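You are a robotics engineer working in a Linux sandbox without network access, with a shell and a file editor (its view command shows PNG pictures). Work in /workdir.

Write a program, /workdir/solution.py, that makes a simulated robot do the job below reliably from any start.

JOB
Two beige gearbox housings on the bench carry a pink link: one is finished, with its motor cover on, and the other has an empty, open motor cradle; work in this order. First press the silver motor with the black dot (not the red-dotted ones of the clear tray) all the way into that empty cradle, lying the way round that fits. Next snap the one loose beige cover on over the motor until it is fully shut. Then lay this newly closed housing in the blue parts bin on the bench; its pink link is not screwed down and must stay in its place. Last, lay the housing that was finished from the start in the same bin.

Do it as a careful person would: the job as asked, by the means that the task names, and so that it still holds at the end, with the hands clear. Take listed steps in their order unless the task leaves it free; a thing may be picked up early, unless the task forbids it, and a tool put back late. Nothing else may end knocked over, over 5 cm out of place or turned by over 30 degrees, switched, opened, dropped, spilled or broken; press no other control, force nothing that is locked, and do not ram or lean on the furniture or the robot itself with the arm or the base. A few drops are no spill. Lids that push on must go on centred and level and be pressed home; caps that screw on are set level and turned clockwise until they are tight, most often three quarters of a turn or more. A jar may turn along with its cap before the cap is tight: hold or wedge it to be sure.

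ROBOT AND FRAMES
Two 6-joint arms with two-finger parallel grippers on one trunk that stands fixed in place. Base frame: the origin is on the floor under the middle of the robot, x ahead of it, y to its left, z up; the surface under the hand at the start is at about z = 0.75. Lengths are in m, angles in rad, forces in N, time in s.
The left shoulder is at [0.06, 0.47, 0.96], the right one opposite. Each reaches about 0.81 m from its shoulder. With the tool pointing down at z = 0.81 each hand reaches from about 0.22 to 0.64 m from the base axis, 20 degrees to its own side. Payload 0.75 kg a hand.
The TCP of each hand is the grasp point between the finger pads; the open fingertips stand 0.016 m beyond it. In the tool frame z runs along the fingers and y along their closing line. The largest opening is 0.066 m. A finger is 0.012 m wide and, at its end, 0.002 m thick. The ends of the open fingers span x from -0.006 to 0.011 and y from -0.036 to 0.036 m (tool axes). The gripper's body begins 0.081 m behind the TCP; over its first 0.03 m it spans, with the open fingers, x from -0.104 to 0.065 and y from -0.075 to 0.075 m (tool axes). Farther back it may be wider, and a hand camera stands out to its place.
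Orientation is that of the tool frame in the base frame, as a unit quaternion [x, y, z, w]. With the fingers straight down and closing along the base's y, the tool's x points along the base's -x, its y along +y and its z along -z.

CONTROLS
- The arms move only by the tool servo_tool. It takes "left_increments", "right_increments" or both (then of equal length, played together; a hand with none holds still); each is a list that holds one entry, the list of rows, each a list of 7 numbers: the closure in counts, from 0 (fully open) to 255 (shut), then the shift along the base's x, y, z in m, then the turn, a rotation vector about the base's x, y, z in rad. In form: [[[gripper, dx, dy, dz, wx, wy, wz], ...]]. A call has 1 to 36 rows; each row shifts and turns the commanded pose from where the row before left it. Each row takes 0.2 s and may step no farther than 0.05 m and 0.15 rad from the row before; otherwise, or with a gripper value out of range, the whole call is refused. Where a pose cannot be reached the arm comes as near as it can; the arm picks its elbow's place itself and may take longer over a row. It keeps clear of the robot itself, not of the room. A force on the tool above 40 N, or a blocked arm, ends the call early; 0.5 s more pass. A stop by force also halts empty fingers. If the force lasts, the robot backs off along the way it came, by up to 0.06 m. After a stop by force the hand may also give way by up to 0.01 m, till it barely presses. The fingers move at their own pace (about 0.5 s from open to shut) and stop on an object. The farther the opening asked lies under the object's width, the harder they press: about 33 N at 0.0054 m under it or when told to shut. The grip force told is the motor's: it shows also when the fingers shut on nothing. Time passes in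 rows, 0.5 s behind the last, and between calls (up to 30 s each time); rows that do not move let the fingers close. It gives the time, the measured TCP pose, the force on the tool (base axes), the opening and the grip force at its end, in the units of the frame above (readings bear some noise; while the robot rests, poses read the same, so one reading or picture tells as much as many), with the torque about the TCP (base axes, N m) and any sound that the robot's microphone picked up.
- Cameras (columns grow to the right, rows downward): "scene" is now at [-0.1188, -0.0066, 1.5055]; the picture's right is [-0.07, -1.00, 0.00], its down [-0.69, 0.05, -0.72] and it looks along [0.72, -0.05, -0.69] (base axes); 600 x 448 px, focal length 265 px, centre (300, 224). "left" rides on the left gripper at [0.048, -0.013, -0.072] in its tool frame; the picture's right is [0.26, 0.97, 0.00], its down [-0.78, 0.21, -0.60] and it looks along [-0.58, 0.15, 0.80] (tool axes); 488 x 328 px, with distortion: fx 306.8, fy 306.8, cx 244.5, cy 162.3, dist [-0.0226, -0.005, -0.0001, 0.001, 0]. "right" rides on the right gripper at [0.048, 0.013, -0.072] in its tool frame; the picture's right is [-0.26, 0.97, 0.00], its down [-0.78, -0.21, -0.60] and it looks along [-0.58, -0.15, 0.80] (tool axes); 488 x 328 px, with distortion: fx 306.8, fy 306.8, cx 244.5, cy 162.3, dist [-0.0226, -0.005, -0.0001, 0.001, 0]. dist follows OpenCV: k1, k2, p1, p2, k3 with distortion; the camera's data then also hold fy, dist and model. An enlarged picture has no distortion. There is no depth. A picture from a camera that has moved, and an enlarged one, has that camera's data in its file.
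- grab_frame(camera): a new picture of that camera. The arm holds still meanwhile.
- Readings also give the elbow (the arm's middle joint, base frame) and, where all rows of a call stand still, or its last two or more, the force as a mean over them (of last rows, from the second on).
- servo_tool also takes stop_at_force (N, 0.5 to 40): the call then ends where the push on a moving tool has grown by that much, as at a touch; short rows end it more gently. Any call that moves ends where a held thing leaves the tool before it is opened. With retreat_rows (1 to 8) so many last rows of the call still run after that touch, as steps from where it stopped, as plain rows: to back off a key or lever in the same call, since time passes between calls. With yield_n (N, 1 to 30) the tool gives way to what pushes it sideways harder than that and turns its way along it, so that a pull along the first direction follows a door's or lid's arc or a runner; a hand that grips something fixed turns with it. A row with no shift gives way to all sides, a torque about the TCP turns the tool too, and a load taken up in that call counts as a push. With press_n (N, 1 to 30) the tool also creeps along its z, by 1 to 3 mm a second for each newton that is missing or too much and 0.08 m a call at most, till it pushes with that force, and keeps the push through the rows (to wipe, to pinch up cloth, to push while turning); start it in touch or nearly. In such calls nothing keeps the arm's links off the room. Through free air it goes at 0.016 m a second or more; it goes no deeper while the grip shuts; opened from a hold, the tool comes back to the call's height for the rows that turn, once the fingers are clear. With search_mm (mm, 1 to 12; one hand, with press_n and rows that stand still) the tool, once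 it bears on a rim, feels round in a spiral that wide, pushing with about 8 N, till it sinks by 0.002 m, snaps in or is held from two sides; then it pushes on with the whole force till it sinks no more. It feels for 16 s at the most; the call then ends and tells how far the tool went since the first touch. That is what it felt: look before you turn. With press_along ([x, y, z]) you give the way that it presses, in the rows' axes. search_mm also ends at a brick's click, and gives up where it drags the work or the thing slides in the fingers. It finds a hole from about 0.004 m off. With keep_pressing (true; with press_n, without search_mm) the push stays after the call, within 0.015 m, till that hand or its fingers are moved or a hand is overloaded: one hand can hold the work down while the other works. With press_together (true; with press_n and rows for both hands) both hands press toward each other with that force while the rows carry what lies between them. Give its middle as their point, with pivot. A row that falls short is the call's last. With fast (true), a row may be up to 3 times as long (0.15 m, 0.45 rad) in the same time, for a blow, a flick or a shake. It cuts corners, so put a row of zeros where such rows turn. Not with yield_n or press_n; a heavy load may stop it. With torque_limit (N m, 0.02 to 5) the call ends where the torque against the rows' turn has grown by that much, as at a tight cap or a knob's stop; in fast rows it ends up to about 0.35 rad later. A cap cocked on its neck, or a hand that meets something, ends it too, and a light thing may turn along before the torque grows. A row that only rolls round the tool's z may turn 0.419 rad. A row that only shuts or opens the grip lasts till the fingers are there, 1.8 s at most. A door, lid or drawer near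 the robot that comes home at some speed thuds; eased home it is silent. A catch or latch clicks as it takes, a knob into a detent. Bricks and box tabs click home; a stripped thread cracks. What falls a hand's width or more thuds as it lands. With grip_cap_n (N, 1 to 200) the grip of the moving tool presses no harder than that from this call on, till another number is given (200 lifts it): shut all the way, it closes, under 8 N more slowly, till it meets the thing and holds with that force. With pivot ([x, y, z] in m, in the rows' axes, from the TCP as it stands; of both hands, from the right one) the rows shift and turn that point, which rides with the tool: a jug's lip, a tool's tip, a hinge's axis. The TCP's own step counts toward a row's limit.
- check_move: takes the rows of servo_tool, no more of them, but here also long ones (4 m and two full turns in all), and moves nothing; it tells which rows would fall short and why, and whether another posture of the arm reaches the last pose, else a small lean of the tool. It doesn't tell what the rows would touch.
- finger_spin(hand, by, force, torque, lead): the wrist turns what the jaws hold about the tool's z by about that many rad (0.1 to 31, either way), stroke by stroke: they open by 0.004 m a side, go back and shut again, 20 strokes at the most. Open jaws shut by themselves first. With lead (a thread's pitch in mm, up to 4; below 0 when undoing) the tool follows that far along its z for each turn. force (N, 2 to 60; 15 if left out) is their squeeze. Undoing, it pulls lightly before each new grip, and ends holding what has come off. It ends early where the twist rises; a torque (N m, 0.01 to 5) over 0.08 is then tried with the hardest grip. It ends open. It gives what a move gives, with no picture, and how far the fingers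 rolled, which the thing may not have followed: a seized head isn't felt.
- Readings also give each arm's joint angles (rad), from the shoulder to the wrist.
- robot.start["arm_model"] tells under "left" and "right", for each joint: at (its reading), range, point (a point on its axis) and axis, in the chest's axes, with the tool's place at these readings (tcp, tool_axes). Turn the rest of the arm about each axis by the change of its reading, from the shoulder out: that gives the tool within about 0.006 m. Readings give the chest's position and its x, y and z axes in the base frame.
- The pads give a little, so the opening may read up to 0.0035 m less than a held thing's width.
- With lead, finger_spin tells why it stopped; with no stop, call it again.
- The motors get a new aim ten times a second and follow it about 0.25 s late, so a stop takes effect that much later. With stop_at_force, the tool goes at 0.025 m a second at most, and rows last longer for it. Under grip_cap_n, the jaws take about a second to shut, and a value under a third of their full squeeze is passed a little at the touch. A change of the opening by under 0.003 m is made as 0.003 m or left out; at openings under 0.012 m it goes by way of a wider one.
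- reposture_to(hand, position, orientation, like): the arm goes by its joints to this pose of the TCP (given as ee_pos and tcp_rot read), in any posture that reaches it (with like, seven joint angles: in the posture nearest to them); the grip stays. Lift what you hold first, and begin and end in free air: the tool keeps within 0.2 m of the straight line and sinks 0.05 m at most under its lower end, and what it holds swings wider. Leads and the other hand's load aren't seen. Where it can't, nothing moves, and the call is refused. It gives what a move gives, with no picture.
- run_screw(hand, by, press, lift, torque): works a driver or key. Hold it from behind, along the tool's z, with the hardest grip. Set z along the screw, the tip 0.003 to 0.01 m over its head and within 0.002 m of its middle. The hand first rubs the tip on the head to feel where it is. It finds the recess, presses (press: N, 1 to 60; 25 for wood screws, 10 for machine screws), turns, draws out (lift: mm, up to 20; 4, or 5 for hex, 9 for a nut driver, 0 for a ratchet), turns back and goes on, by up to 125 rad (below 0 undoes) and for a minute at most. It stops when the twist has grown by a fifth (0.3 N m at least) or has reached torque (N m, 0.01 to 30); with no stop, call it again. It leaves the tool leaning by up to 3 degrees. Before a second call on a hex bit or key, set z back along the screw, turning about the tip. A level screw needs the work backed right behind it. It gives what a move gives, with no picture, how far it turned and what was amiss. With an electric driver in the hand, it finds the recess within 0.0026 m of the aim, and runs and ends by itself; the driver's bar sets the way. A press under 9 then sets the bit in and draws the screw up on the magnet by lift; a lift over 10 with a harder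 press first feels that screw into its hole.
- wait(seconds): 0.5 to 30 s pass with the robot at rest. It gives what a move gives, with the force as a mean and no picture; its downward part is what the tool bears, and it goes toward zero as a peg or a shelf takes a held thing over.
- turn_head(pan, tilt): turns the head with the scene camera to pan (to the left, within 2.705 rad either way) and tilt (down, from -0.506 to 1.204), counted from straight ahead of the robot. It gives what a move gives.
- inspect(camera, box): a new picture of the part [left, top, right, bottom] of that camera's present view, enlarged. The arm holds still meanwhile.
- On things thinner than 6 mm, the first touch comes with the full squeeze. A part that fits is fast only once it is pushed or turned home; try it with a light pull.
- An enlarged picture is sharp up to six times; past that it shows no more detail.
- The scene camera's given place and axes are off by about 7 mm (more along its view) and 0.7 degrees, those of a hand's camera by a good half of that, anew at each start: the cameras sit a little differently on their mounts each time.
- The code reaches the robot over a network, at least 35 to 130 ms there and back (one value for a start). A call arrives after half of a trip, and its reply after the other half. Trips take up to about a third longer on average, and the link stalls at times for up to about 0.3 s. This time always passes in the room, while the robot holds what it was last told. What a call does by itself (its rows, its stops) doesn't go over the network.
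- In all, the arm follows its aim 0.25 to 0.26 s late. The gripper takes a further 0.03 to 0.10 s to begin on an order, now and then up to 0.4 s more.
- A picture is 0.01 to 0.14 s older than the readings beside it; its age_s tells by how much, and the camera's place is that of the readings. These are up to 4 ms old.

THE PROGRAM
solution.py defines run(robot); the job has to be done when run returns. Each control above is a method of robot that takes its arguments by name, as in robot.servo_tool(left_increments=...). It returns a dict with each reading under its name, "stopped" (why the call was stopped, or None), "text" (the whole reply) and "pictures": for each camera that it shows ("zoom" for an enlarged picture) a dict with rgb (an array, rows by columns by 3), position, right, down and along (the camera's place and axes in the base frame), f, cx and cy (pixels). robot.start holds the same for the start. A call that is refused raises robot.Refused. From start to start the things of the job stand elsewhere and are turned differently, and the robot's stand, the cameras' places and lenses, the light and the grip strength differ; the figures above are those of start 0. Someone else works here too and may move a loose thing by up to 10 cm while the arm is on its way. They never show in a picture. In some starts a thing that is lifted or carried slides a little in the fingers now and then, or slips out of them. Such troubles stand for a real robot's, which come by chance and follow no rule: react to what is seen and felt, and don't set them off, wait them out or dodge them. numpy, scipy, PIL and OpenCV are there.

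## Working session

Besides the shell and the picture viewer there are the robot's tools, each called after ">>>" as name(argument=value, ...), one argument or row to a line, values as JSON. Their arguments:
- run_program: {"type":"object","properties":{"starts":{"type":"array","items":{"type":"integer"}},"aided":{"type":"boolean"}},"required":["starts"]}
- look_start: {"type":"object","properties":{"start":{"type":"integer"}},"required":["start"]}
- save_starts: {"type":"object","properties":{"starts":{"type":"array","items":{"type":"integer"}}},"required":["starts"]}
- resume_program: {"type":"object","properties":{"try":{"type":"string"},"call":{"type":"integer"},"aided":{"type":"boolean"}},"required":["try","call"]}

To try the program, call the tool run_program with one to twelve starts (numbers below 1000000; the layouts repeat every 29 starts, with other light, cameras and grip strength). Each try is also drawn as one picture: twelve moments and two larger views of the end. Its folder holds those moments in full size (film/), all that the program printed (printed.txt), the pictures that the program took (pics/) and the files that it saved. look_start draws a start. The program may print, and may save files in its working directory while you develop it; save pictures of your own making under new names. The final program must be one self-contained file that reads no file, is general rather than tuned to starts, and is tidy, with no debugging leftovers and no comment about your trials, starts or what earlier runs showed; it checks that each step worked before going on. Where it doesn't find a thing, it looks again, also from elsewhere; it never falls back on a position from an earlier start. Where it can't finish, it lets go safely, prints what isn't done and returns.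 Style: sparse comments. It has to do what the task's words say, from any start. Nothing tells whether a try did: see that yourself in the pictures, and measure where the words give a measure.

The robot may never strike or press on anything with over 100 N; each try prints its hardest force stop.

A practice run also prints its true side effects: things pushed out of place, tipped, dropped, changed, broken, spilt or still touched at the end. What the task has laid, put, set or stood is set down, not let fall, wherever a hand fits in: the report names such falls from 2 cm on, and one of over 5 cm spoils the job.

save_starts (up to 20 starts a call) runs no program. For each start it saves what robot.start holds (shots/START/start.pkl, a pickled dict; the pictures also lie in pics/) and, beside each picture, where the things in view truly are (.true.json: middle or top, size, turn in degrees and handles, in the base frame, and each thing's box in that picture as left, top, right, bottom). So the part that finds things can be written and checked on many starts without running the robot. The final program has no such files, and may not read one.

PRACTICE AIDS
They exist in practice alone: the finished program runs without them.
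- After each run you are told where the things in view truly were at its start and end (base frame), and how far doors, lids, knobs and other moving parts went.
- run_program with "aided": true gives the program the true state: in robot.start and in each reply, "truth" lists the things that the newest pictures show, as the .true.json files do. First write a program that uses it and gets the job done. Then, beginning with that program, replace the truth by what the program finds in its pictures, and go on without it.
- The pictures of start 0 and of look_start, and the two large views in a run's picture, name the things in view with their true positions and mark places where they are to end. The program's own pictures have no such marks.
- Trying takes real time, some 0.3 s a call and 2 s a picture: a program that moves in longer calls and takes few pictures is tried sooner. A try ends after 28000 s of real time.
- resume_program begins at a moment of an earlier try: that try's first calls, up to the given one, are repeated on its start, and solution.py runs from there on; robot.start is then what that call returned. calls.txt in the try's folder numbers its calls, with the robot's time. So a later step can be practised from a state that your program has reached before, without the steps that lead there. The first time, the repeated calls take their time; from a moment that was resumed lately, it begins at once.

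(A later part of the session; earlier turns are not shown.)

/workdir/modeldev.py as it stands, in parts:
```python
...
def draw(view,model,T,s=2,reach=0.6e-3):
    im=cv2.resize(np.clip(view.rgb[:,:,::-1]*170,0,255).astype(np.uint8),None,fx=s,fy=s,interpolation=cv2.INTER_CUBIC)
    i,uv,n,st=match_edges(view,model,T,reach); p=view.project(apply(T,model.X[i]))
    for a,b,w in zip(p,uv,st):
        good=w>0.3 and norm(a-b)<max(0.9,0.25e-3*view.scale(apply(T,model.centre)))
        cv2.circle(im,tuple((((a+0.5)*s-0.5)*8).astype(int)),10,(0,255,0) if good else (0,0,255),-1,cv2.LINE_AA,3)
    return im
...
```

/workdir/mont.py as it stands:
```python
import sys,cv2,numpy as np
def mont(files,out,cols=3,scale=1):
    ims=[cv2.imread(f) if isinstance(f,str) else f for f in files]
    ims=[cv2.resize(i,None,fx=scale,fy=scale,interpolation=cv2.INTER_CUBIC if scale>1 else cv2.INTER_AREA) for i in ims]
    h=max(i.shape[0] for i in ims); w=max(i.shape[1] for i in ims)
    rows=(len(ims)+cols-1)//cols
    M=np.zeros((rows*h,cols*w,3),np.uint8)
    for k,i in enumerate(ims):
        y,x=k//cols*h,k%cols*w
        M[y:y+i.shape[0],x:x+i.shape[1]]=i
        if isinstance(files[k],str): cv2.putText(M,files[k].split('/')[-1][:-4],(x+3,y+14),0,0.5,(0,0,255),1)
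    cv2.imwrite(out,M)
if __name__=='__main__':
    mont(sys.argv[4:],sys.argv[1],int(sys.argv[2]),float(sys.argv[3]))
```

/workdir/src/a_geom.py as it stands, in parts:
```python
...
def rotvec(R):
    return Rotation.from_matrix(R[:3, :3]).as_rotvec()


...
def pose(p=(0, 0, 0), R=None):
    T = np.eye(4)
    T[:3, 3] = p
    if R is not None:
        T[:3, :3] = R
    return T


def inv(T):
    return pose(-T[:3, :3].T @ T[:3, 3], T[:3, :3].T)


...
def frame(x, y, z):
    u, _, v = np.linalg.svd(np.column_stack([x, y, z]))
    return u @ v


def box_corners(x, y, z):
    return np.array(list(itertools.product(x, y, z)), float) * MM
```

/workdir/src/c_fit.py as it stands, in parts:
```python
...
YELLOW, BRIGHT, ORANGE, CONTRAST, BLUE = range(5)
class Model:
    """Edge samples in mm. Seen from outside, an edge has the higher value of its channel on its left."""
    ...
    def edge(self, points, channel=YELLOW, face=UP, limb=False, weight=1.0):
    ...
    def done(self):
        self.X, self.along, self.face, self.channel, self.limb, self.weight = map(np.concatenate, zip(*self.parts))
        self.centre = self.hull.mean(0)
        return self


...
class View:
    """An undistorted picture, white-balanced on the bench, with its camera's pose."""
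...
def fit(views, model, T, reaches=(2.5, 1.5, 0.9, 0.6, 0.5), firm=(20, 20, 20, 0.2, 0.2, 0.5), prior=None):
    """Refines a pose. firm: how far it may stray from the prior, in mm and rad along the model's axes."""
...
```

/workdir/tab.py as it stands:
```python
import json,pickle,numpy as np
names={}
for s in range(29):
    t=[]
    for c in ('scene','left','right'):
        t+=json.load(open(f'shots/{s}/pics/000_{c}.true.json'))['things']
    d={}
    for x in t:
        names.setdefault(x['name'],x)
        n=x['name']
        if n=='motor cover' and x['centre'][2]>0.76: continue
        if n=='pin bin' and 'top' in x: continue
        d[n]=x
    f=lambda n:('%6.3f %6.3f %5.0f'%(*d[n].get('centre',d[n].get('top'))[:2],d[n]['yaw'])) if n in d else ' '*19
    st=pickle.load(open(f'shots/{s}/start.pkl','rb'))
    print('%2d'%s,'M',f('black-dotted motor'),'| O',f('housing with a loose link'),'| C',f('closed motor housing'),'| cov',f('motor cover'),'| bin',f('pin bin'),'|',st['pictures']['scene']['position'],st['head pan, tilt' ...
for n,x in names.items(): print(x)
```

View /workdir/start0/pics/000_scene.png

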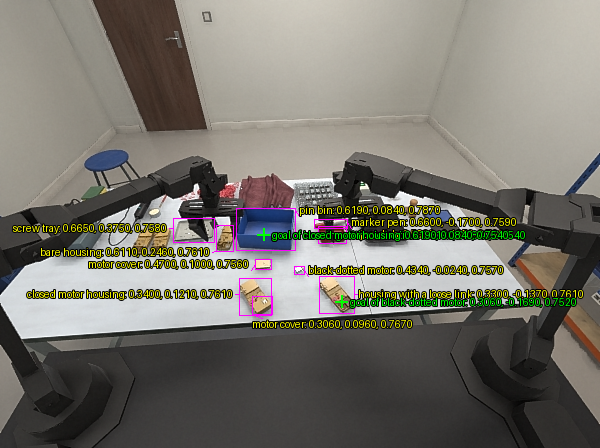

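```bash
cd /workdir; python3 tab.py | cut -c1-420; ls v runs runs/007_start7 runs/007_start7/pics | head -220 | tr '\n' ' '
```

```text
 0 M  0.434 -0.024  -151 | O  0.330 -0.137   120 | C  0.340  0.121   122 | cov  0.470  0.100    90 | bin  0.619  0.084    -8 | [-0.1188 -0.0066  1.5055] [-0.075, 0.761] [0.0001, -0.0001, 0.9602] [0.75, 0.765]
 1 M  0.249 -0.078   157 | O  0.366 -0.139     1 | C  0.316  0.220   -80 | cov  0.370  0.100    90 | bin  0.520 -0.010    90 | [-0.1315  0.0019  1.4876] [0.026, 0.979] [-0.0001, 0.0001, 0.9599] [0.75, 0.765]
 2 M  0.374  0.051  -110 | O  0.264 -0.122   163 | C  0.258  0.227  -110 | cov  0.420  0.150    90 | bin  0.570  0.089   -87 | [-0.1327  0.017   1.4883] [0.225, 0.969] [-0.0001, -0.0, 0.9601] [0.75, 0.765]
 3 M  0.428 -0.084  -148 | O  0.348 -0.165   -11 | C  0.292  0.073    27 | cov  0.420  0.050    90 | bin  0.570 -0.060    90 | [-0.1372  0.0142  1.483 ] [0.201, 1.04] [-0.0, -0.0002, 0.9599] [0.75, 0.765]
 4 M  0.357  0.087   142 | O  0.362 -0.093   116 | C  0.391  0.292    76 | cov  0.420  0.100    90 | bin  0.575  0.035    11 | [-0.1231 -0.0099  1.4991] [-0.117, 0.834] [0.0001, 0.0, 0.9599] [0.75, 0.765]
 5 M  0.321  0.016    16 | O  0.262 -0.172  -132 | C  0.278  0.245   -62 | cov  0.420  0.100    90 | bin  0.555  0.052  -169 | [-1.262e-01 -1.000e-03  1.494e+00] [-0.014, 0.897] [-0.0001, 0.0001, 0.9599] [0.75, 0.765]
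 6 M  0.231 -0.066  -134 | O  0.282 -0.254   -19 | C  0.342  0.238    96 | cov  0.370  0.050    90 | bin  0.542  0.018   178 | [-0.1275  0.0092  1.4929] [0.115, 0.909] [0.0, 0.0001, 0.9601] [0.75, 0.765]
 7 M  0.309  0.007   110 | O  0.287 -0.102    54 | C  0.285  0.276  -167 | cov  0.370  0.100    90 | bin  0.520 -0.010    90 | [-0.1298 -0.002   1.4895] [-0.026, 0.953] [0.0002, 0.0001, 0.96] [0.75, 0.765]
 8 M  0.290 -0.114     8 | O  0.328 -0.223   130 | C  0.283  0.198   -27 | cov  0.420  0.050    90 | bin  0.570 -0.060    90 | [-0.1204 -0.0146  1.5044] [-0.168, 0.771] [0.0001, -0.0002, 0.9599] [0.75, 0.765]
 9 M  0.449  0.001    86 | O  0.255 -0.031  -160 | C  0.409  0.352   136 | cov  0.420  0.150    90 | bin  0.572  0.073   174 | [-0.1265  0.0237  1.4984] [0.286, 0.843] [-0.0001, -0.0, 0.96] [0.75, 0.765]
10 M  0.284 -0.031   -57 | O  0.225 -0.126   174 | C  0.310  0.316  -145 | cov  0.370  0.100    90 | bin  0.520 -0.010    90 | [-0.1421  0.0148  1.4787] [0.225, 1.103] [-0.0, 0.0001, 0.9601] [0.75, 0.765]
11 M  0.433 -0.057    68 | O  0.383 -0.237   173 | C  0.288  0.271  -126 | cov  0.420  0.100    90 | bin  0.571  0.067   176 | [-1.2420e-01  8.0000e-04  1.4967e+00] [0.01, 0.864] [0.0001, -0.0001, 0.9601] [0.75, 0.765]
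12 M  0.282  0.095    47 | O  0.296 -0.083    44 | C  0.239  0.301  -161 | cov  0.370  0.150    90 | bin  0.526  0.079   -10 | [-0.1378  0.0026  1.4811] [0.038, 1.068] [0.0001, 0.0, 0.96] [0.75, 0.765]
13 M  0.373 -0.120   -75 | O  0.278 -0.206   128 | C  0.309  0.141   150 | cov  0.420  0.050    90 | bin  0.570 -0.060    90 | [-0.1361  0.0179  1.4848] [0.248, 1.014] [-0.0001, -0.0001, 0.9599] [0.75, 0.765]
14 M  0.406 -0.051   -70 | O  0.288 -0.080    18 | C  0.344  0.238   -97 | cov  0.420  0.100    90 | bin  0.573  0.022   179 | [-0.1299  0.0184  1.4919] [0.234, 0.922] [0.0, 0.0, 0.9598] [0.75, 0.765]
15 M  0.447 -0.157   -34 | O  0.287 -0.162    77 | C  0.324  0.194  -106 | cov  0.420  0.050    90 | bin  0.577 -0.003     5 | [-1.3560e-01  1.1000e-03  1.4832e+00] [0.016, 1.038] [0.0001, 0.0, 0.9601] [0.75, 0.765]
16 M  0.268  0.008  -152 | O  0.346 -0.151    27 | C  0.277  0.187  -155 | cov  0.370  0.100    90 | bin  0.533  0.079  -105 | [-0.1413 -0.0113  1.4788] [-0.171, 1.101] [-0.0, 0.0, 0.96] [0.75, 0.765]
17 M  0.361  0.115  -140 | O  0.323 -0.201  -121 | C  0.360  0.301   151 | cov  0.420  0.100    90 | bin  0.570 -0.010    90 | [-0.1292  0.0199  1.4932] [0.25, 0.904] [0.0, -0.0001, 0.9601] [0.75, 0.765]
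18 M  0.341  0.013    52 | O  0.303 -0.189   -65 | C  0.322  0.256     3 | cov  0.420  0.050    90 | bin  0.570 -0.060    90 | [-0.1293  0.0257  1.4952] [0.319, 0.881] [0.0002, 0.0, 0.96] [0.75, 0.765]
19 M  0.383 -0.065   -10 | O  0.287 -0.118   100 | C  0.257  0.264   160 | cov  0.370  0.050    90 | bin  0.517 -0.006    86 | [-0.1405  0.0219  1.4818] [0.318, 1.058] [0.0001, 0.0, 0.9598] [0.75, 0.765]
20 M  0.408  0.042   116 | O  0.282 -0.025    30 | C  0.329  0.171   175 | cov  0.420  0.100    90 | bin  0.570 -0.010    90 | [-0.1375  0.0301  1.4877] [0.408, 0.976] [0.0001, -0.0, 0.96] [0.75, 0.765]
21 M  0.280 -0.028    80 | O  0.275 -0.138   171 | C  0.308  0.105   179 | cov  0.370  0.050    90 | bin  0.520 -0.060    90 | [-0.1241  0.0076  1.4972] [0.093, 0.855] [0.0, -0.0002, 0.9601] [0.75, 0.765]
22 M  0.320  0.082   -92 | O  0.235 -0.152  -169 | C  0.335  0.187  -100 | cov  0.370  0.050    90 | bin  0.520 -0.060    90 | [-0.127   0.0145  1.4945] [0.18, 0.89] [-0.0001, -0.0001, 0.96] [0.75, 0.765]
23 M  0.308 -0.014   116 | O  0.267 -0.153    75 | C  0.236  0.202    11 | cov  0.370  0.100    90 | bin  0.520 -0.010    90 | [-0.1296  0.0186  1.4923] [0.236, 0.916] [0.0, -0.0001, 0.96] [0.75, 0.765]
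24 M  0.330  0.086   -75 | O  0.334 -0.091   173 | C  0.301  0.362   -26 | cov  0.370  0.150    90 | bin  0.520  0.040    90 | [-1.2390e-01 -8.0000e-04  1.4971e+00] [-0.009, 0.857] [0.0001, 0.0002, 0.9599] [0.75, 0.765]
25 M  0.456 -0.067  -118 | O  0.337 -0.122    58 | C  0.398  0.065   -11 | cov  0.470  0.000    90 | bin  0.620 -0.110    90 | [-0.121  -0.0228  1.5067] [-0.258, 0.747] [0.0002, -0.0, 0.96] [0.75, 0.765]
26 M  0.442  0.004   -68 | O  0.358 -0.111    99 | C  0.318  0.217  -135 | cov  0.420  0.150    90 | bin  0.574  0.083   168 | [-0.1302 -0.0034  1.489 ] [-0.044, 0.958] [-0.0001, 0.0, 0.96] [0.75, 0.765]
27 M  0.367 -0.021   -44 | O  0.377 -0.185  -140 | C  0.400  0.320    95 | cov  0.420  0.150    90 | bin  0.563  0.077   -91 | [-0.1262  0.0247  1.4991] [0.297, 0.834] [0.0001, -0.0001, 0.96] [0.75, 0.765]
28 M  0.379  0.014    -3 | O  0.296 -0.113   -67 | C  0.319  0.054    -2 | cov  0.420  0.050    90 | bin  0.570 -0.060    90 | [-0.134   0.0063  1.4803] [0.086, 1.037] [-0.0, -0.0001, 0.96] [0.75, 0.765]
{'name': 'black-dotted motor', 'centre': [0.434, -0.024, 0.757], 'size': [0.02, 0.037, 0.015], 'yaw': -151.0, 'tilt': 0, 'foot_top_z': [0.75, 0.765], 'box': [294, 266, 304, 274]}
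{'name': 'motor cradle of the housing with a loose link', 'top': [0.306, -0.169, 0.752], 'size': [0.02, 0.038], 'yaw': 120.0}
{'name': 'housing with a loose link', 'centre': [0.33, -0.137, 0.761], 'size': [0.057, 0.12, 0.022], 'yaw': 120.0, 'tilt': 0, 'foot_top_z': [0.75, 0.772], 'box': [319, 276, 354, 313]}
{'name': 'pin bin', 'top': [0.619, 0.084, 0.754], 'size': [0.13, 0.18], 'yaw': -8.0}
{'name': 'closed motor housing', 'centre': [0.34, 0.121, 0.761], 'size': [0.057, 0.12, 0.022], 'yaw': 122.0, 'tilt': 0, 'foot_top_z': [0.75, 0.772], 'box': [239, 278, 271, 315]}
{'name': 'motor cover', 'centre': [0.306, 0.096, 0.767], 'size': [0.056, 0.037, 0.012], 'yaw': 122.0, 'tilt': 0, 'foot_top_z': [0.76, 0.773], 'box': [252, 296, 272, 314]}
{'name': 'bare housing', 'centre': [0.611, 0.246, 0.761], 'size': [0.057, 0.12, 0.022], 'yaw': 81.0, 'tilt': 0, 'foot_top_z': [0.75, 0.772], 'box': [216, 225, 233, 251]}
{'name': 'reject dish', 'centre': [0.59, -0.165, 0.762], 'size': [0.1, 0.07, 0.025], 'yaw': 90.0, 'tilt': 0, 'foot_top_z': [0.75, 0.775], 'box': [318, 226, 346, 243]}
{'name': 'screw tray', 'centre': [0.665, 0.375, 0.758], 'size': [0.15, 0.11, 0.016], 'yaw': 93.0, 'tilt': 0, 'foot_top_z': [0.75, 0.766], 'box': [173, 218, 214, 242]}
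{'name': 'marker pen', 'centre': [0.66, -0.17, 0.759], 'size': [0.135, 0.02, 0.018], 'yaw': 102.0, 'tilt': 0, 'foot_top_z': [0.75, 0.768], 'box': [314, 219, 347, 228]}
{'name': 'crank link', 'centre': [0.335, 0.209, 0.767], 'size': [0.028, 0.019, 0.003], 'yaw': -80.0, 'tilt': 0, 'foot_top_z': [0.765, 0.768]}
{'name': 'washer-head screw', 'centre': [0.332, 0.219, 0.766], 'size': [0.006, 0.006, 0.009], 'yaw': -80.0, 'tilt': 0, 'foot_top_z': [0.761, 0.77]}
{'name': 'toy motor', 'centre': [0.349, 0.241, 0.759], 'size': [0.02, 0.037, 0.015], 'yaw': -80.0, 'tilt': 0, 'foot_top_z': [0.752, 0.767]}
{'name': 'parts scale', 'centre': [0.545, -0.42, 0.759], 'size': [0.17, 0.22, 0.018], 'yaw': 90.0, 'tilt': 0, 'foot_top_z': [0.75, 0.768], 'box': [426, 185, 494, 242]}
{'name': 'parts scale tare button', 'centre': [0.681, -0.365, 0.769], 'handles': [[0.681, -0.365, 0.771]], 'moves': 'slides', 'axis': [0.0, 0.0, -1.0], 'now': -0.0, 'shut_open': [0.0, 0.002]}
{'name': 'steel pin', 'centre': [0.59, 0.395, 0.755], 'size': [0.02, 0.002, 0.002], 'yaw': 100.0, 'tilt': 0, 'foot_top_z': [0.754, 0.756]}
runs: 003_start0 004_start0 005_start7 006_start7 007_start7 008_start7  runs/007_start7: calls.txt film film.png log.pkl pics printed.txt solution.py  runs/007_start7/pics: 000_left.json 000_left.png 000_right.json 000_right.png 000_scene.json 000_scene.png 006_zoom.json 006_zoom.png 007_zoom.json 007_zoom.png 011_zoom.json 011_zoom.png 012_zoom.json 012_zoom.png 015_zoom.json 015_zoom.png 016_zoom.json 016_zoom.png 020_zoom.json 020_zoom.png 021_zoom.json 021_zoom.png 024_zoom.json 024_zoom.png 025_zoom.json 025_zoom.png 029_zoom.json 029_zoom.png 030_zoom.json 030_zoom.png 034_zoom.json 034_zoom.png 035_zoom.json 035_zoom.png 038_zoom.json 038_zoom.png 039_zoom.json 039_zoom.png 043_zoom.json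 043_zoom.png 044_zoom.json 044_zoom.png 048_zoom.json 048_zoom.png 049_zoom.json 049_zoom.png 052_zoom.json 052_zoom.png 053_zoom.json 053_zoom.png 057_zoom.json 057_zoom.png 058_zoom.json 058_zoom.png 062_zoom.json 062_zoom.png 063_zoom.json 063_zoom.png 066_zoom.json 066_zoom.png 067_zoom.json 067_zoom.png 072_zoom.json 072_zoom.png 073_zoom.json 073_zoom.png 076_zoom.json 076_zoom.png 077_zoom.json 077_zoom.png 081_zoom.json 081_zoom.png 082_zoom.json 082_zoom.png 086_zoom.json 086_zoom.png 087_zoom.json 087_zoom.png 095_zoom.json 095_zoom.png 098_zoom.json 098_zoom.png 102_zoom.json 102_zoom.png 106_zoom.json 106_zoom.png 109_zoom.json 109_zoom.png 113_zoom.json 113_zoom.png 116_zoom.json 116_zoom.png 120_zoom.json 120_zoom.png 123_zoom.json 123_zoom.png 127_zoom.json 127_zoom.png 135_zoom.json 135_zoom.png 136_zoom.json 136_zoom.png 139_zoom.json 139_zoom.png 140_zoom.json 140_zoom.png 144_zoom.json 144_zoom.png 145_zoom.json 145_zoom.png 148_zoom.json 148_zoom.png 149_zoom.json 149_zoom.png 153_zoom.json 153_zoom.png 154_zoom.json 154_zoom.png 157_zoom.json 157_zoom.png 158_zoom.json 158_zoom.png 162_zoom.json 162_zoom.png 163_zoom.json 163_zoom.png 166_zoom.json 166_zoom.png 167_zoom.json 167_zoom.png 171_zoom.json 171_zoom.png 172_zoom.json 172_zoom.png 179_zoom.json 179_zoom.png 182_zoom.json 182_zoom.png 186_zoom.json 186_zoom.png 189_zoom.json 189_zoom.png 192_zoom.json 192_zoom.png 196_zoom.json 196_zoom.png 199_zoom.json 199_zoom.png 202_zoom.json 202_zoom.png 206_zoom.json 206_zoom.png 209_zoom.json 209_zoom.png 212_zoom.json 212_zoom.png  v: a.png b.png c.png sc0.png sc1.png sc2.png sc3.png sc4.png 
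```

```bash
cd /workdir; python3 -c "
import pickle,cv2
from mont import mont
T,LOG=pickle.load(open('runs/007_start7/log.pkl','rb'))
mont([LOG[i]['pic']['rgb'][:,:,::-1].copy() for i in (0,1,7,13,21,29,46,51,55,64,68,72)],'v/a.png',3,1)
T,LOG=pickle.load(open('runs/008_start7/log.pkl','rb'))
mont([LOG[i]['pic']['rgb'][:,:,::-1].copy() for i in (0,1,3,5,8,10,12,16,20)],'v/b.png',3,1)
"; cat runs/008_start7/printed.txt | head -20; cat runs/008_start7/calls.txt | head -20
```

```text
0 0.0658 0.0
60 0.0507 0.1
120 0.0347 0.0
170 0.0218 0.1
220 0.0098 0.1
255 0.0 21.3
0 0.0658 0.1
[0.309 0.007 0.757]
[ 0.355 -0.055  0.757]
black-dotted motor 13
1 1.8 s servo_tool
2 5.2 s reposture_to
3 5.3 s inspect
4 5.4 s inspect
5 7.3 s servo_tool
6 7.3 s inspect
7 9.6 s servo_tool
8 11.5 s reposture_to
9 11.6 s inspect
10 11.8 s inspect
11 15.2 s reposture_to
12 16.2 s servo_tool
13 17.6 s servo_tool
14 17.8 s inspect
15 19.2 s servo_tool
16 19.3 s inspect
17 20.9 s servo_tool
18 21.0 s inspect
19 22.6 s servo_tool
20 22.8 s inspect
```

View /workdir/v/a.png

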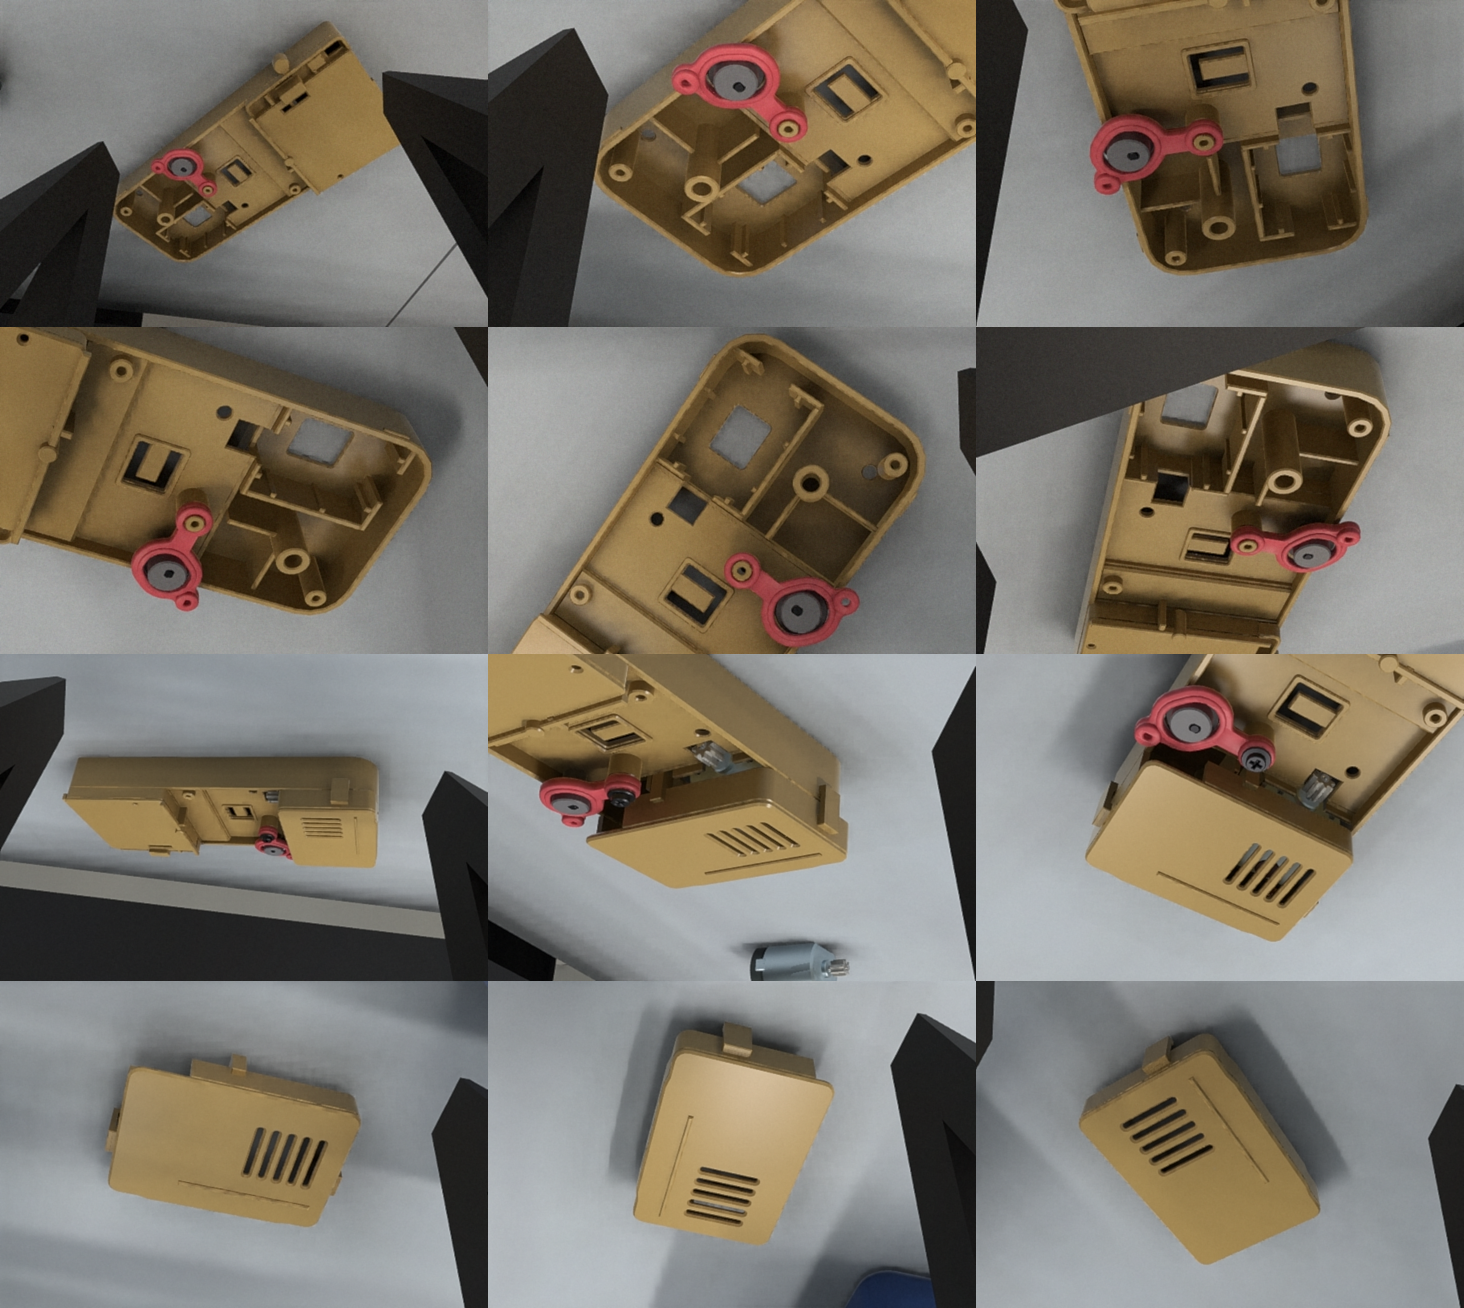

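View /workdir/v/b.png

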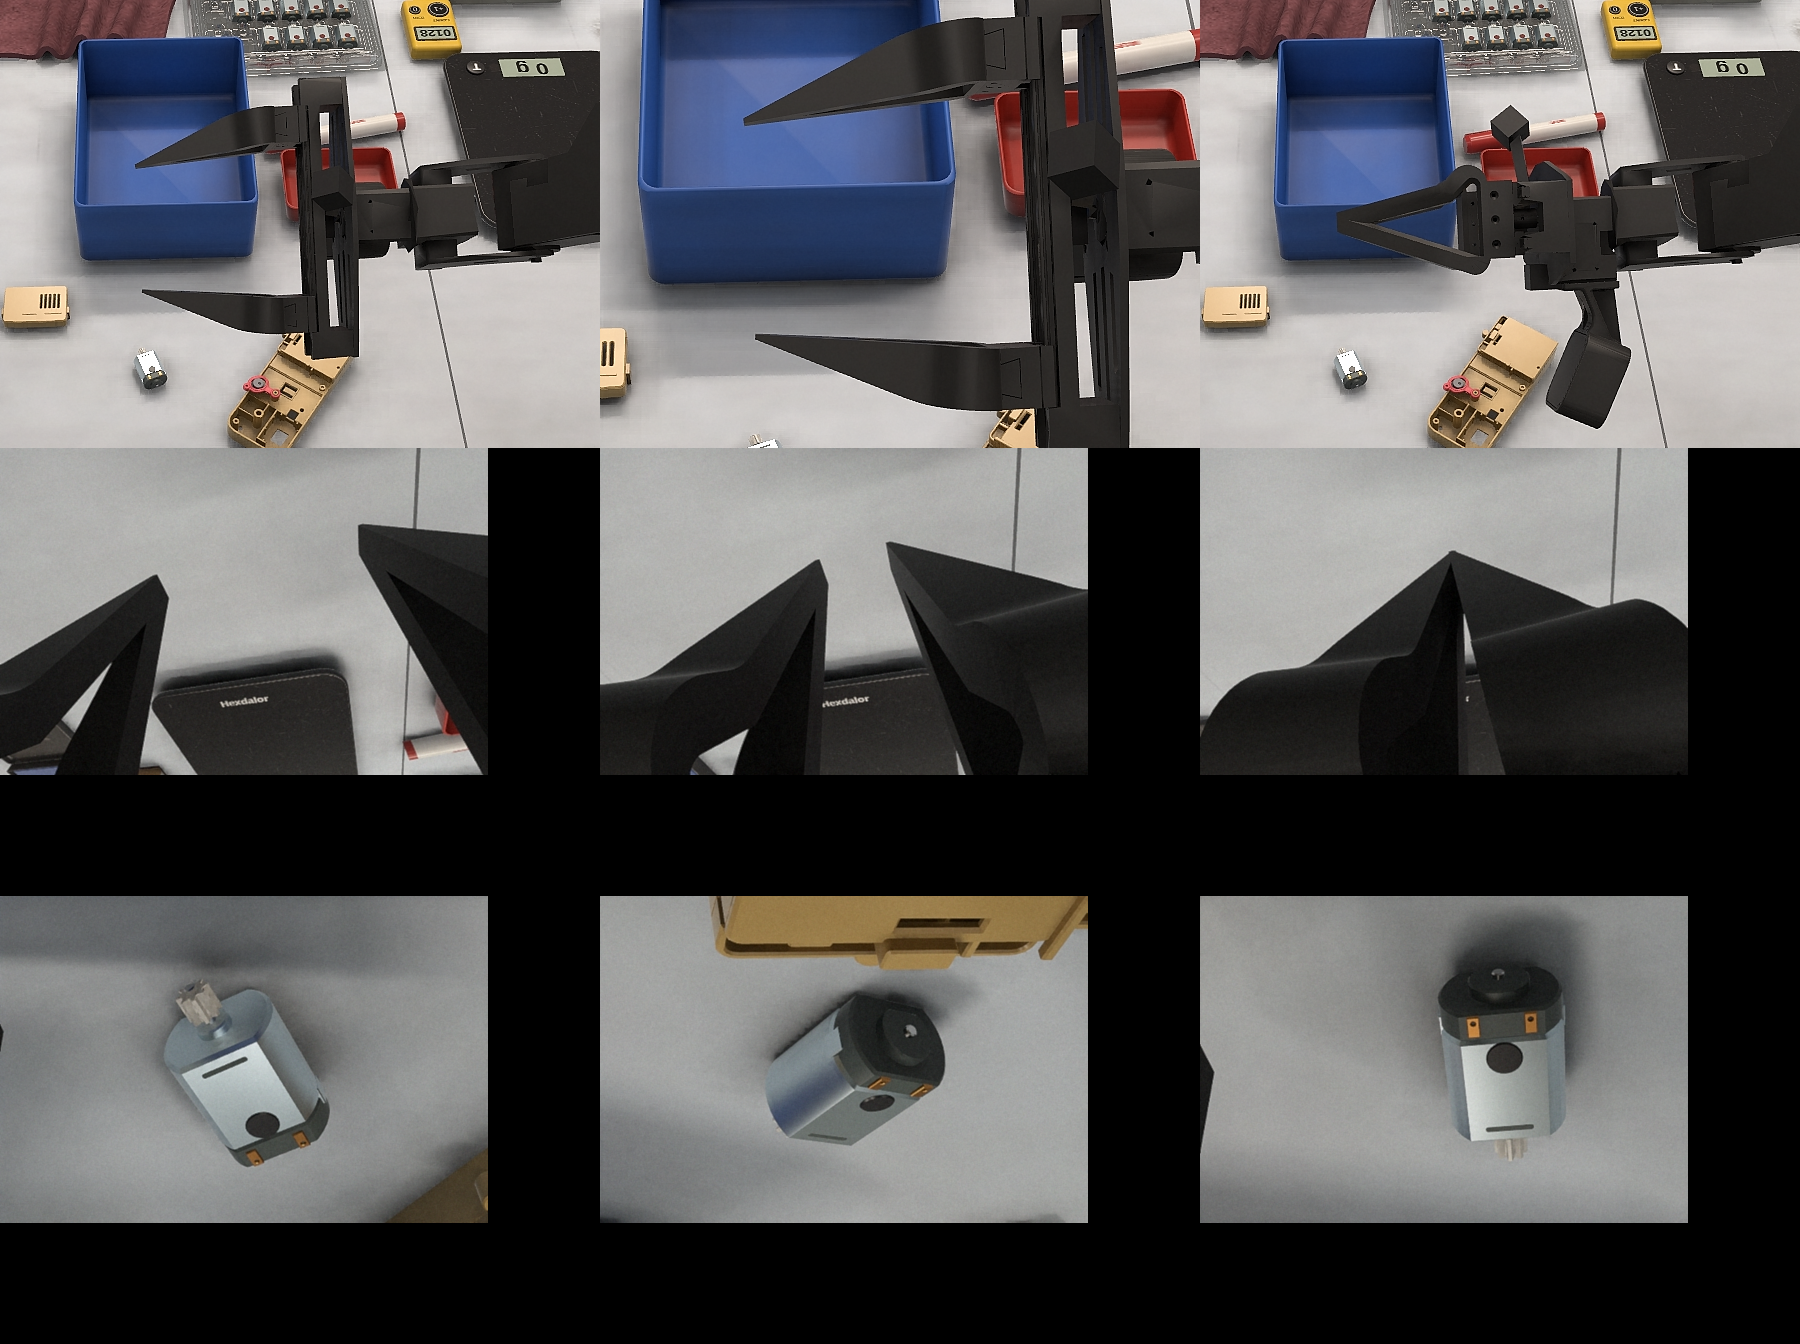

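```bash
cd /workdir; cat > t1.py <<'E'
exec(open('modeldev.py').read())
for s in range(0,8):
    st=pickle.load(open(f'shots/{s}/start.pkl','rb'))
    for h in ('left','right'):
        p=st['pictures'][h]
        T=pose(st[h+'_ee_pos'],Rotation.from_quat(st[h+'_tcp_rot']).as_matrix())
        C=inv(T)@pose(p['position'],frame(p['right'],p['down'],p['along']))
        print(s,h,(C[:3,3]*1000).round(1),np.degrees(rotvec(C)).round(2),p['f'],p['cx'],p['cy'],p.get('fy'),p.get('dist'),st[h+'_width'])
print(p.keys(), st.keys())
T,LOG=pickle.load(open('runs/008_start7/log.pkl','rb'))
for l in LOG[5:13]: print({k:v for k,v in l['pic'].items() if k!='rgb'},l['width'])
ims=[]
for i in (5,6,7,8,9,10):
    im=LOG[i]['pic']['rgb'][60:190,110:400,::-1].astype(np.float32)/255
    ims.append((im**0.5*255).astype(np.uint8))
mont(ims,'v/a.png',2,3)
E
python3 t1.py
```

```text
0 left [ 47.5 -13.2 -71.4] [-31.16 -23.82  72.49] 306.8 244.5 162.3 306.8 [-0.0226 -0.005  -0.0001  0.001   0.    ] 0.0661
0 right [ 47.6  14.1 -71.5] [-25.74 -33.32 100.83] 306.8 244.5 162.3 306.8 [-0.0226 -0.005  -0.0001  0.001   0.    ] 0.0661
1 left [ 48.6 -12.5 -71.5] [-31.13 -24.04  72.45] 306.8 244.5 162.3 306.8 [-0.0226 -0.005  -0.0001  0.001   0.    ] 0.0659
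1 right [ 49.2  12.4 -71.9] [-25.59 -33.55 100.78] 306.8 244.5 162.3 306.8 [-0.0226 -0.005  -0.0001  0.001   0.    ] 0.0659
2 left [ 48.3 -13.3 -71.6] [-31.07 -24.02  72.53] 306.8 244.5 162.3 306.8 [-0.0226 -0.005  -0.0001  0.001   0.    ] 0.066
2 right [ 47.1  13.9 -71.7] [-25.66 -33.35 100.82] 306.8 244.5 162.3 306.8 [-0.0226 -0.005  -0.0001  0.001   0.    ] 0.066
3 left [ 48.6 -13.1 -71.8] [-31.18 -23.85  72.38] 306.8 244.5 162.3 306.8 [-0.0226 -0.005  -0.0001  0.001   0.    ] 0.066
3 right [ 46.6  11.9 -70.3] [-25.67 -33.2  100.78] 306.8 244.5 162.3 306.8 [-0.0226 -0.005  -0.0001  0.001   0.    ] 0.066
4 left [ 47.8 -13.1 -71. ] [-31.11 -23.89  72.52] 306.8 244.5 162.3 306.8 [-0.0226 -0.005  -0.0001  0.001   0.    ] 0.066
4 right [ 48.3  14.4 -71.4] [-25.6  -33.48 100.81] 306.8 244.5 162.3 306.8 [-0.0226 -0.005  -0.0001  0.001   0.    ] 0.066
5 left [ 48.2 -13.4 -71.4] [-31.21 -23.91  72.45] 306.8 244.5 162.3 306.8 [-0.0226 -0.005  -0.0001  0.001   0.    ] 0.066
5 right [ 46.8  12.7 -72.1] [-25.61 -33.39 100.88] 306.8 244.5 162.3 306.8 [-0.0226 -0.005  -0.0001  0.001   0.    ] 0.066
6 left [ 47.9 -12.9 -71.4] [-31.21 -24.04  72.43] 306.8 244.5 162.3 306.8 [-0.0226 -0.005  -0.0001  0.001   0.    ] 0.0659
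6 right [ 48.6  14.3 -72. ] [-25.67 -33.56 100.68] 306.8 244.5 162.3 306.8 [-0.0226 -0.005  -0.0001  0.001   0.    ] 0.0659
7 left [ 48.3 -12.8 -71.3] [-31.22 -24.    72.36] 306.8 244.5 162.3 306.8 [-0.0226 -0.005  -0.0001  0.001   0.    ] 0.0661
7 right [ 47.1  13.  -72.3] [-25.76 -33.38 100.65] 306.8 244.5 162.3 306.8 [-0.0226 -0.005  -0.0001  0.001   0.    ] 0.0661
dict_keys(['position', 'right', 'down', 'along', 'f', 'cx', 'cy', 'fy', 'dist', 'model', 'age_s', 'rgb']) dict_keys(['stopped', 'text', 'time', 'left_ee_pos', 'left_tcp_rot', 'left_force', 'left_ft_torque', 'left_width', 'left_grip_force', 'left_joint angles', 'left_elbow', 'right_ee_pos', 'right_tcp_rot', 'right_force', 'right_ft_torque', 'right_width', 'right_grip_force', 'right_joint angles', 'right_elbow', 'chest position', 'chest axes', 'head pan, tilt', 'pictures', 'arm_model'])
{'position': array([ 0.2587, -0.303 ,  0.9287]), 'right': array([ 0.2552,  0.9667, -0.0205]), 'down': array([ 0.7913, -0.1966,  0.579 ]), 'along': array([ 0.5557, -0.164 , -0.815 ]), 'f': 297.5, 'cx': 245.2, 'cy': 161.9, 'age_s': 0.029} 0.0658
{'position': array([ 0.2586, -0.3033,  0.9286]), 'right': array([ 0.2558,  0.9665, -0.02  ]), 'down': array([ 0.7908, -0.1973,  0.5795]), 'along': array([ 0.5562, -0.164 , -0.8147]), 'f': 297.5, 'cx': 245.2, 'cy': 161.9, 'age_s': 0.044} 0.0507
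{'position': array([ 0.2584, -0.3034,  0.9285]), 'right': array([ 0.2559,  0.9665, -0.0195]), 'down': array([ 0.7905, -0.1976,  0.5798]), 'along': array([ 0.5566, -0.1638, -0.8145]), 'f': 297.5, 'cx': 245.2, 'cy': 161.9, 'age_s': 0.043} 0.0347
{'position': array([ 0.2582, -0.3035,  0.9284]), 'right': array([ 0.256 ,  0.9665, -0.0191]), 'down': array([ 0.7902, -0.1978,  0.5801]), 'along': array([ 0.557 , -0.1636, -0.8143]), 'f': 297.5, 'cx': 245.2, 'cy': 161.9, 'age_s': 0.054} 0.0218
{'position': array([ 0.2583, -0.3035,  0.9286]), 'right': array([ 0.2563,  0.9664, -0.019 ]), 'down': array([ 0.79  , -0.1981,  0.5802]), 'along': array([ 0.5569, -0.1637, -0.8142]), 'f': 297.5, 'cx': 245.2, 'cy': 161.9, 'age_s': 0.029} 0.0098
{'position': array([ 0.2582, -0.3036,  0.9286]), 'right': array([ 0.2565,  0.9664, -0.0187]), 'down': array([ 0.7897, -0.1984,  0.5805]), 'along': array([ 0.5572, -0.1637, -0.8141]), 'f': 297.5, 'cx': 245.2, 'cy': 161.9, 'age_s': 0.024} 0.0
{'position': array([ 0.2582, -0.3037,  0.9287]), 'right': array([ 0.2567,  0.9663, -0.0184]), 'down': array([ 0.7894, -0.1988,  0.5807]), 'along': array([ 0.5575, -0.1636, -0.8139]), 'f': 297.5, 'cx': 245.2, 'cy': 161.9, 'age_s': 0.045} 0.0658
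{'position': array([ 0.445 , -0.0426,  0.8769]), 'right': array([ 0.0953, -0.9954,  0.0081]), 'down': array([-0.796 , -0.0713,  0.6011]), 'along': array([-0.5978, -0.0637, -0.7991]), 'f': 878.6, 'cx': 228.3, 'cy': 170.3, 'age_s': 0.053} 0.0658
```

View /workdir/v/a.png

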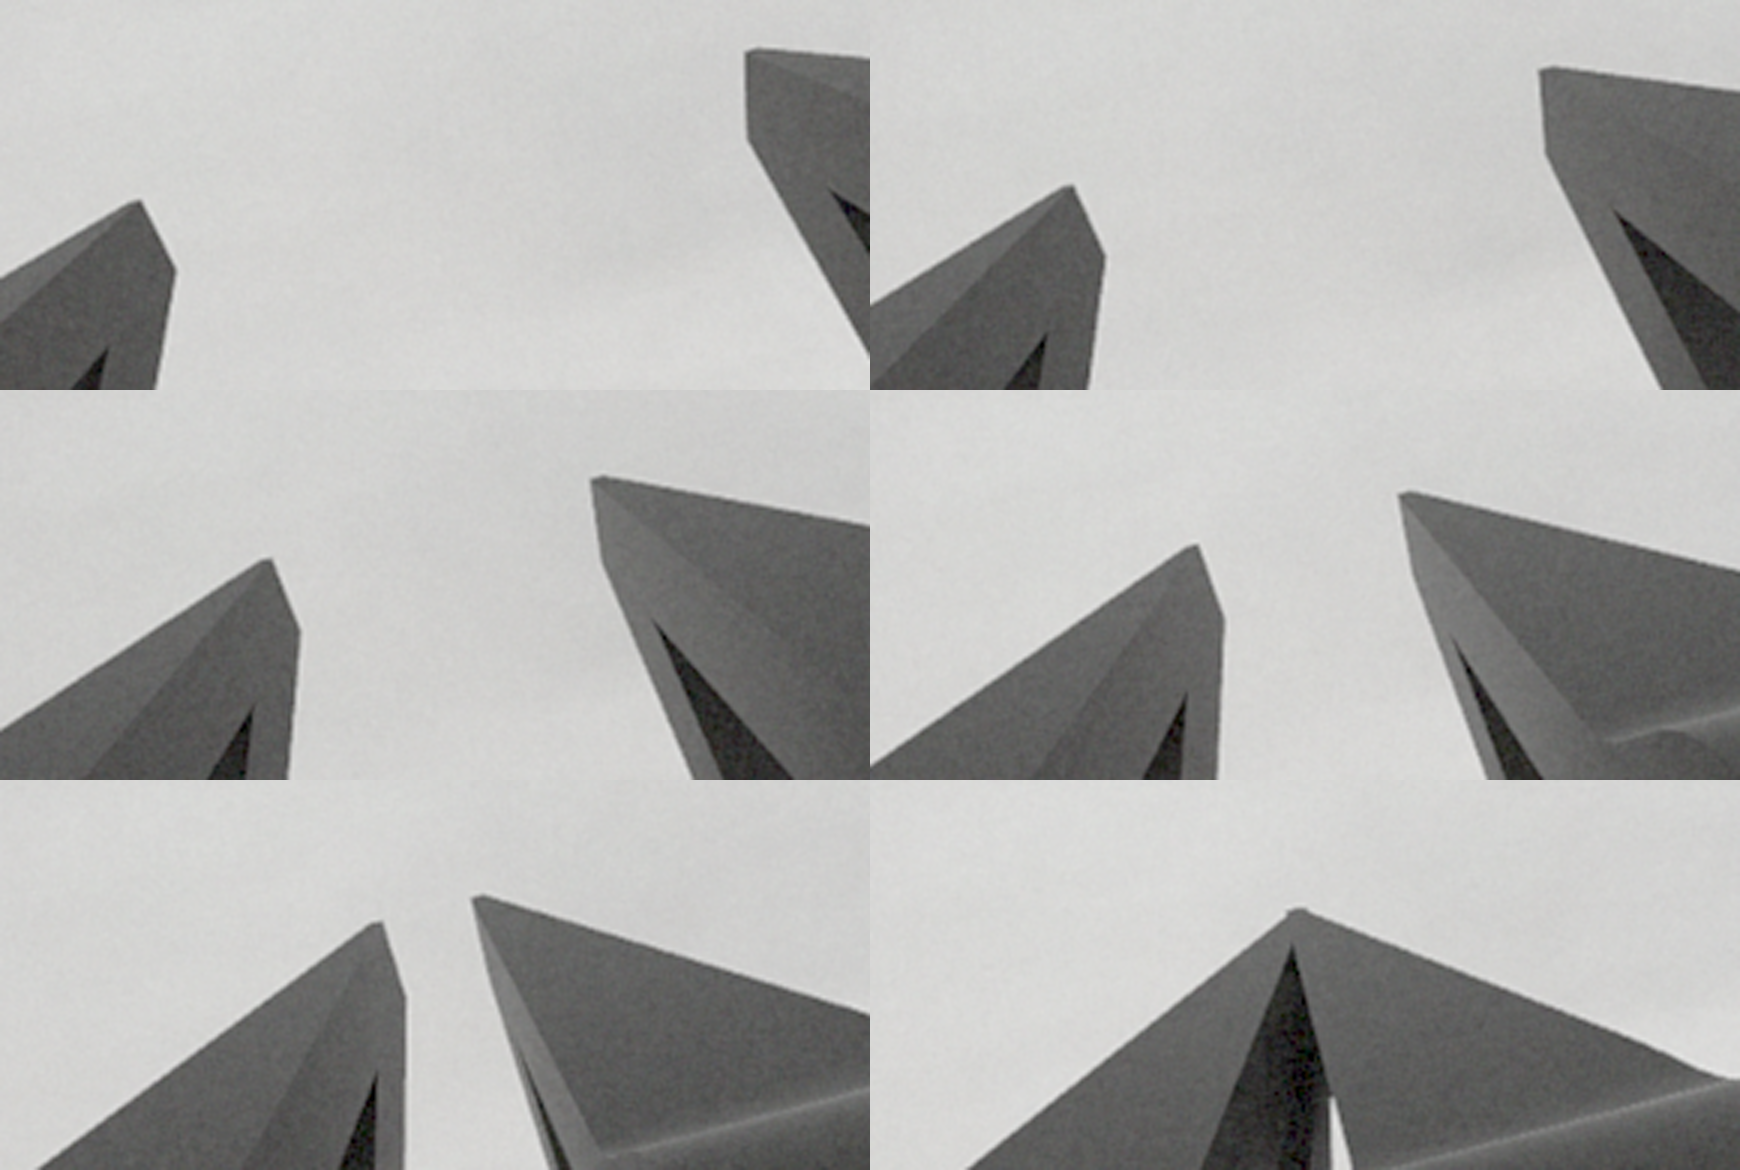

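```bash
cd /workdir; cat > t2.py <<'E'
exec(open('modeldev.py').read())
T,LOG=pickle.load(open('runs/007_start7/log.pkl','rb'))
for l in LOG[::6]:
    p=l['pic'];C=inv(pose(l['p'],l['R']))@pose(p['position'],frame(p['right'],p['down'],p['along']))
    print(l['hand'],(C[:3,3]*1000).round(2))
FP=dict(w=6,ws=0.3,t=1.3,ts=0.4,gap=0,gs=0,z=16,lean=0)
def fingers(P,width):
    P=type('P',(),P); m=Model(0.8,box_corners((-6,6),(-33,33),(0,16)))
    for s in (-1,1):
        y=s*(width/2+P.gap); L=22
        pts=[[P.w+P.ws*L,y+s*(P.t+P.ts*L),P.z-L],[P.w,y+s*P.t,P.z]]
        a=np.array(pts); b=np.array([[P.w,y,P.z],[-P.w,y,P.z]]); c=np.array([[-P.w,y,P.z],[-P.w-P.ws*L,y+s*P.gs*L,P.z-L]])
        for e,wt in ((a,1),(b,2),(c,1)):
            if e is not a and s>0 and width<30: continue
            m.edge(e[::-1] if s>0 else e,BRIGHT,face=(0,0,-1),weight=wt)
    return m.done()
T,LOG=pickle.load(open('runs/008_start7/log.pkl','rb'))
groups=[];Ts=[];W=[]
for l in LOG[5:10]:
    p=l['pic'];C=inv(pose(l['p'],l['R']))@pose(p['position'],frame(p['right'],p['down'],p['along']))
    groups.append([View(p,C)]);Ts.append(np.eye(4));W.append(l['width']*1000)
ims=[]
for g,w in zip(groups,W):
    m=fingers(FP,w); f=fit(g,m,np.eye(4),(6,4,2,1,0.6),(8,8,8,0.003,0.003,0.003)); print(f.score,(f.T[:3,3]*1000).round(2))
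    ims.append(draw(g[0],m,f.T)[60:500,100:900])
mont(ims,'v/a.png',2,1)
E
python3 t2.py
```

```text
right [ 49.31  13.23 -72.02]
right [ 49.17  12.26 -72.  ]
right [ 48.    11.7  -71.95]
right [ 47.24  12.3  -72.07]
right [ 47.53  13.64 -72.31]
right [ 47.95  14.12 -71.96]
right [ 48.79  13.46 -72.18]
right [ 47.13  13.08 -72.14]
left [ 48.37 -12.26 -71.63]
left [ 47.73 -13.08 -71.61]
left [ 48.81 -13.29 -71.51]
left [ 48.15 -12.47 -71.81]
left [ 48.27 -13.09 -71.61]
0.380909839603636 [-0.41  4.44 -0.9 ]
0.3888888888888889 [-0.43  4.37 -1.04]
0.38333333333333336 [-0.28  4.4  -1.16]
0.4214876033057851 [-0.62  4.18  0.15]
0.39669421487603307 [-1.04  4.31  0.44]
```

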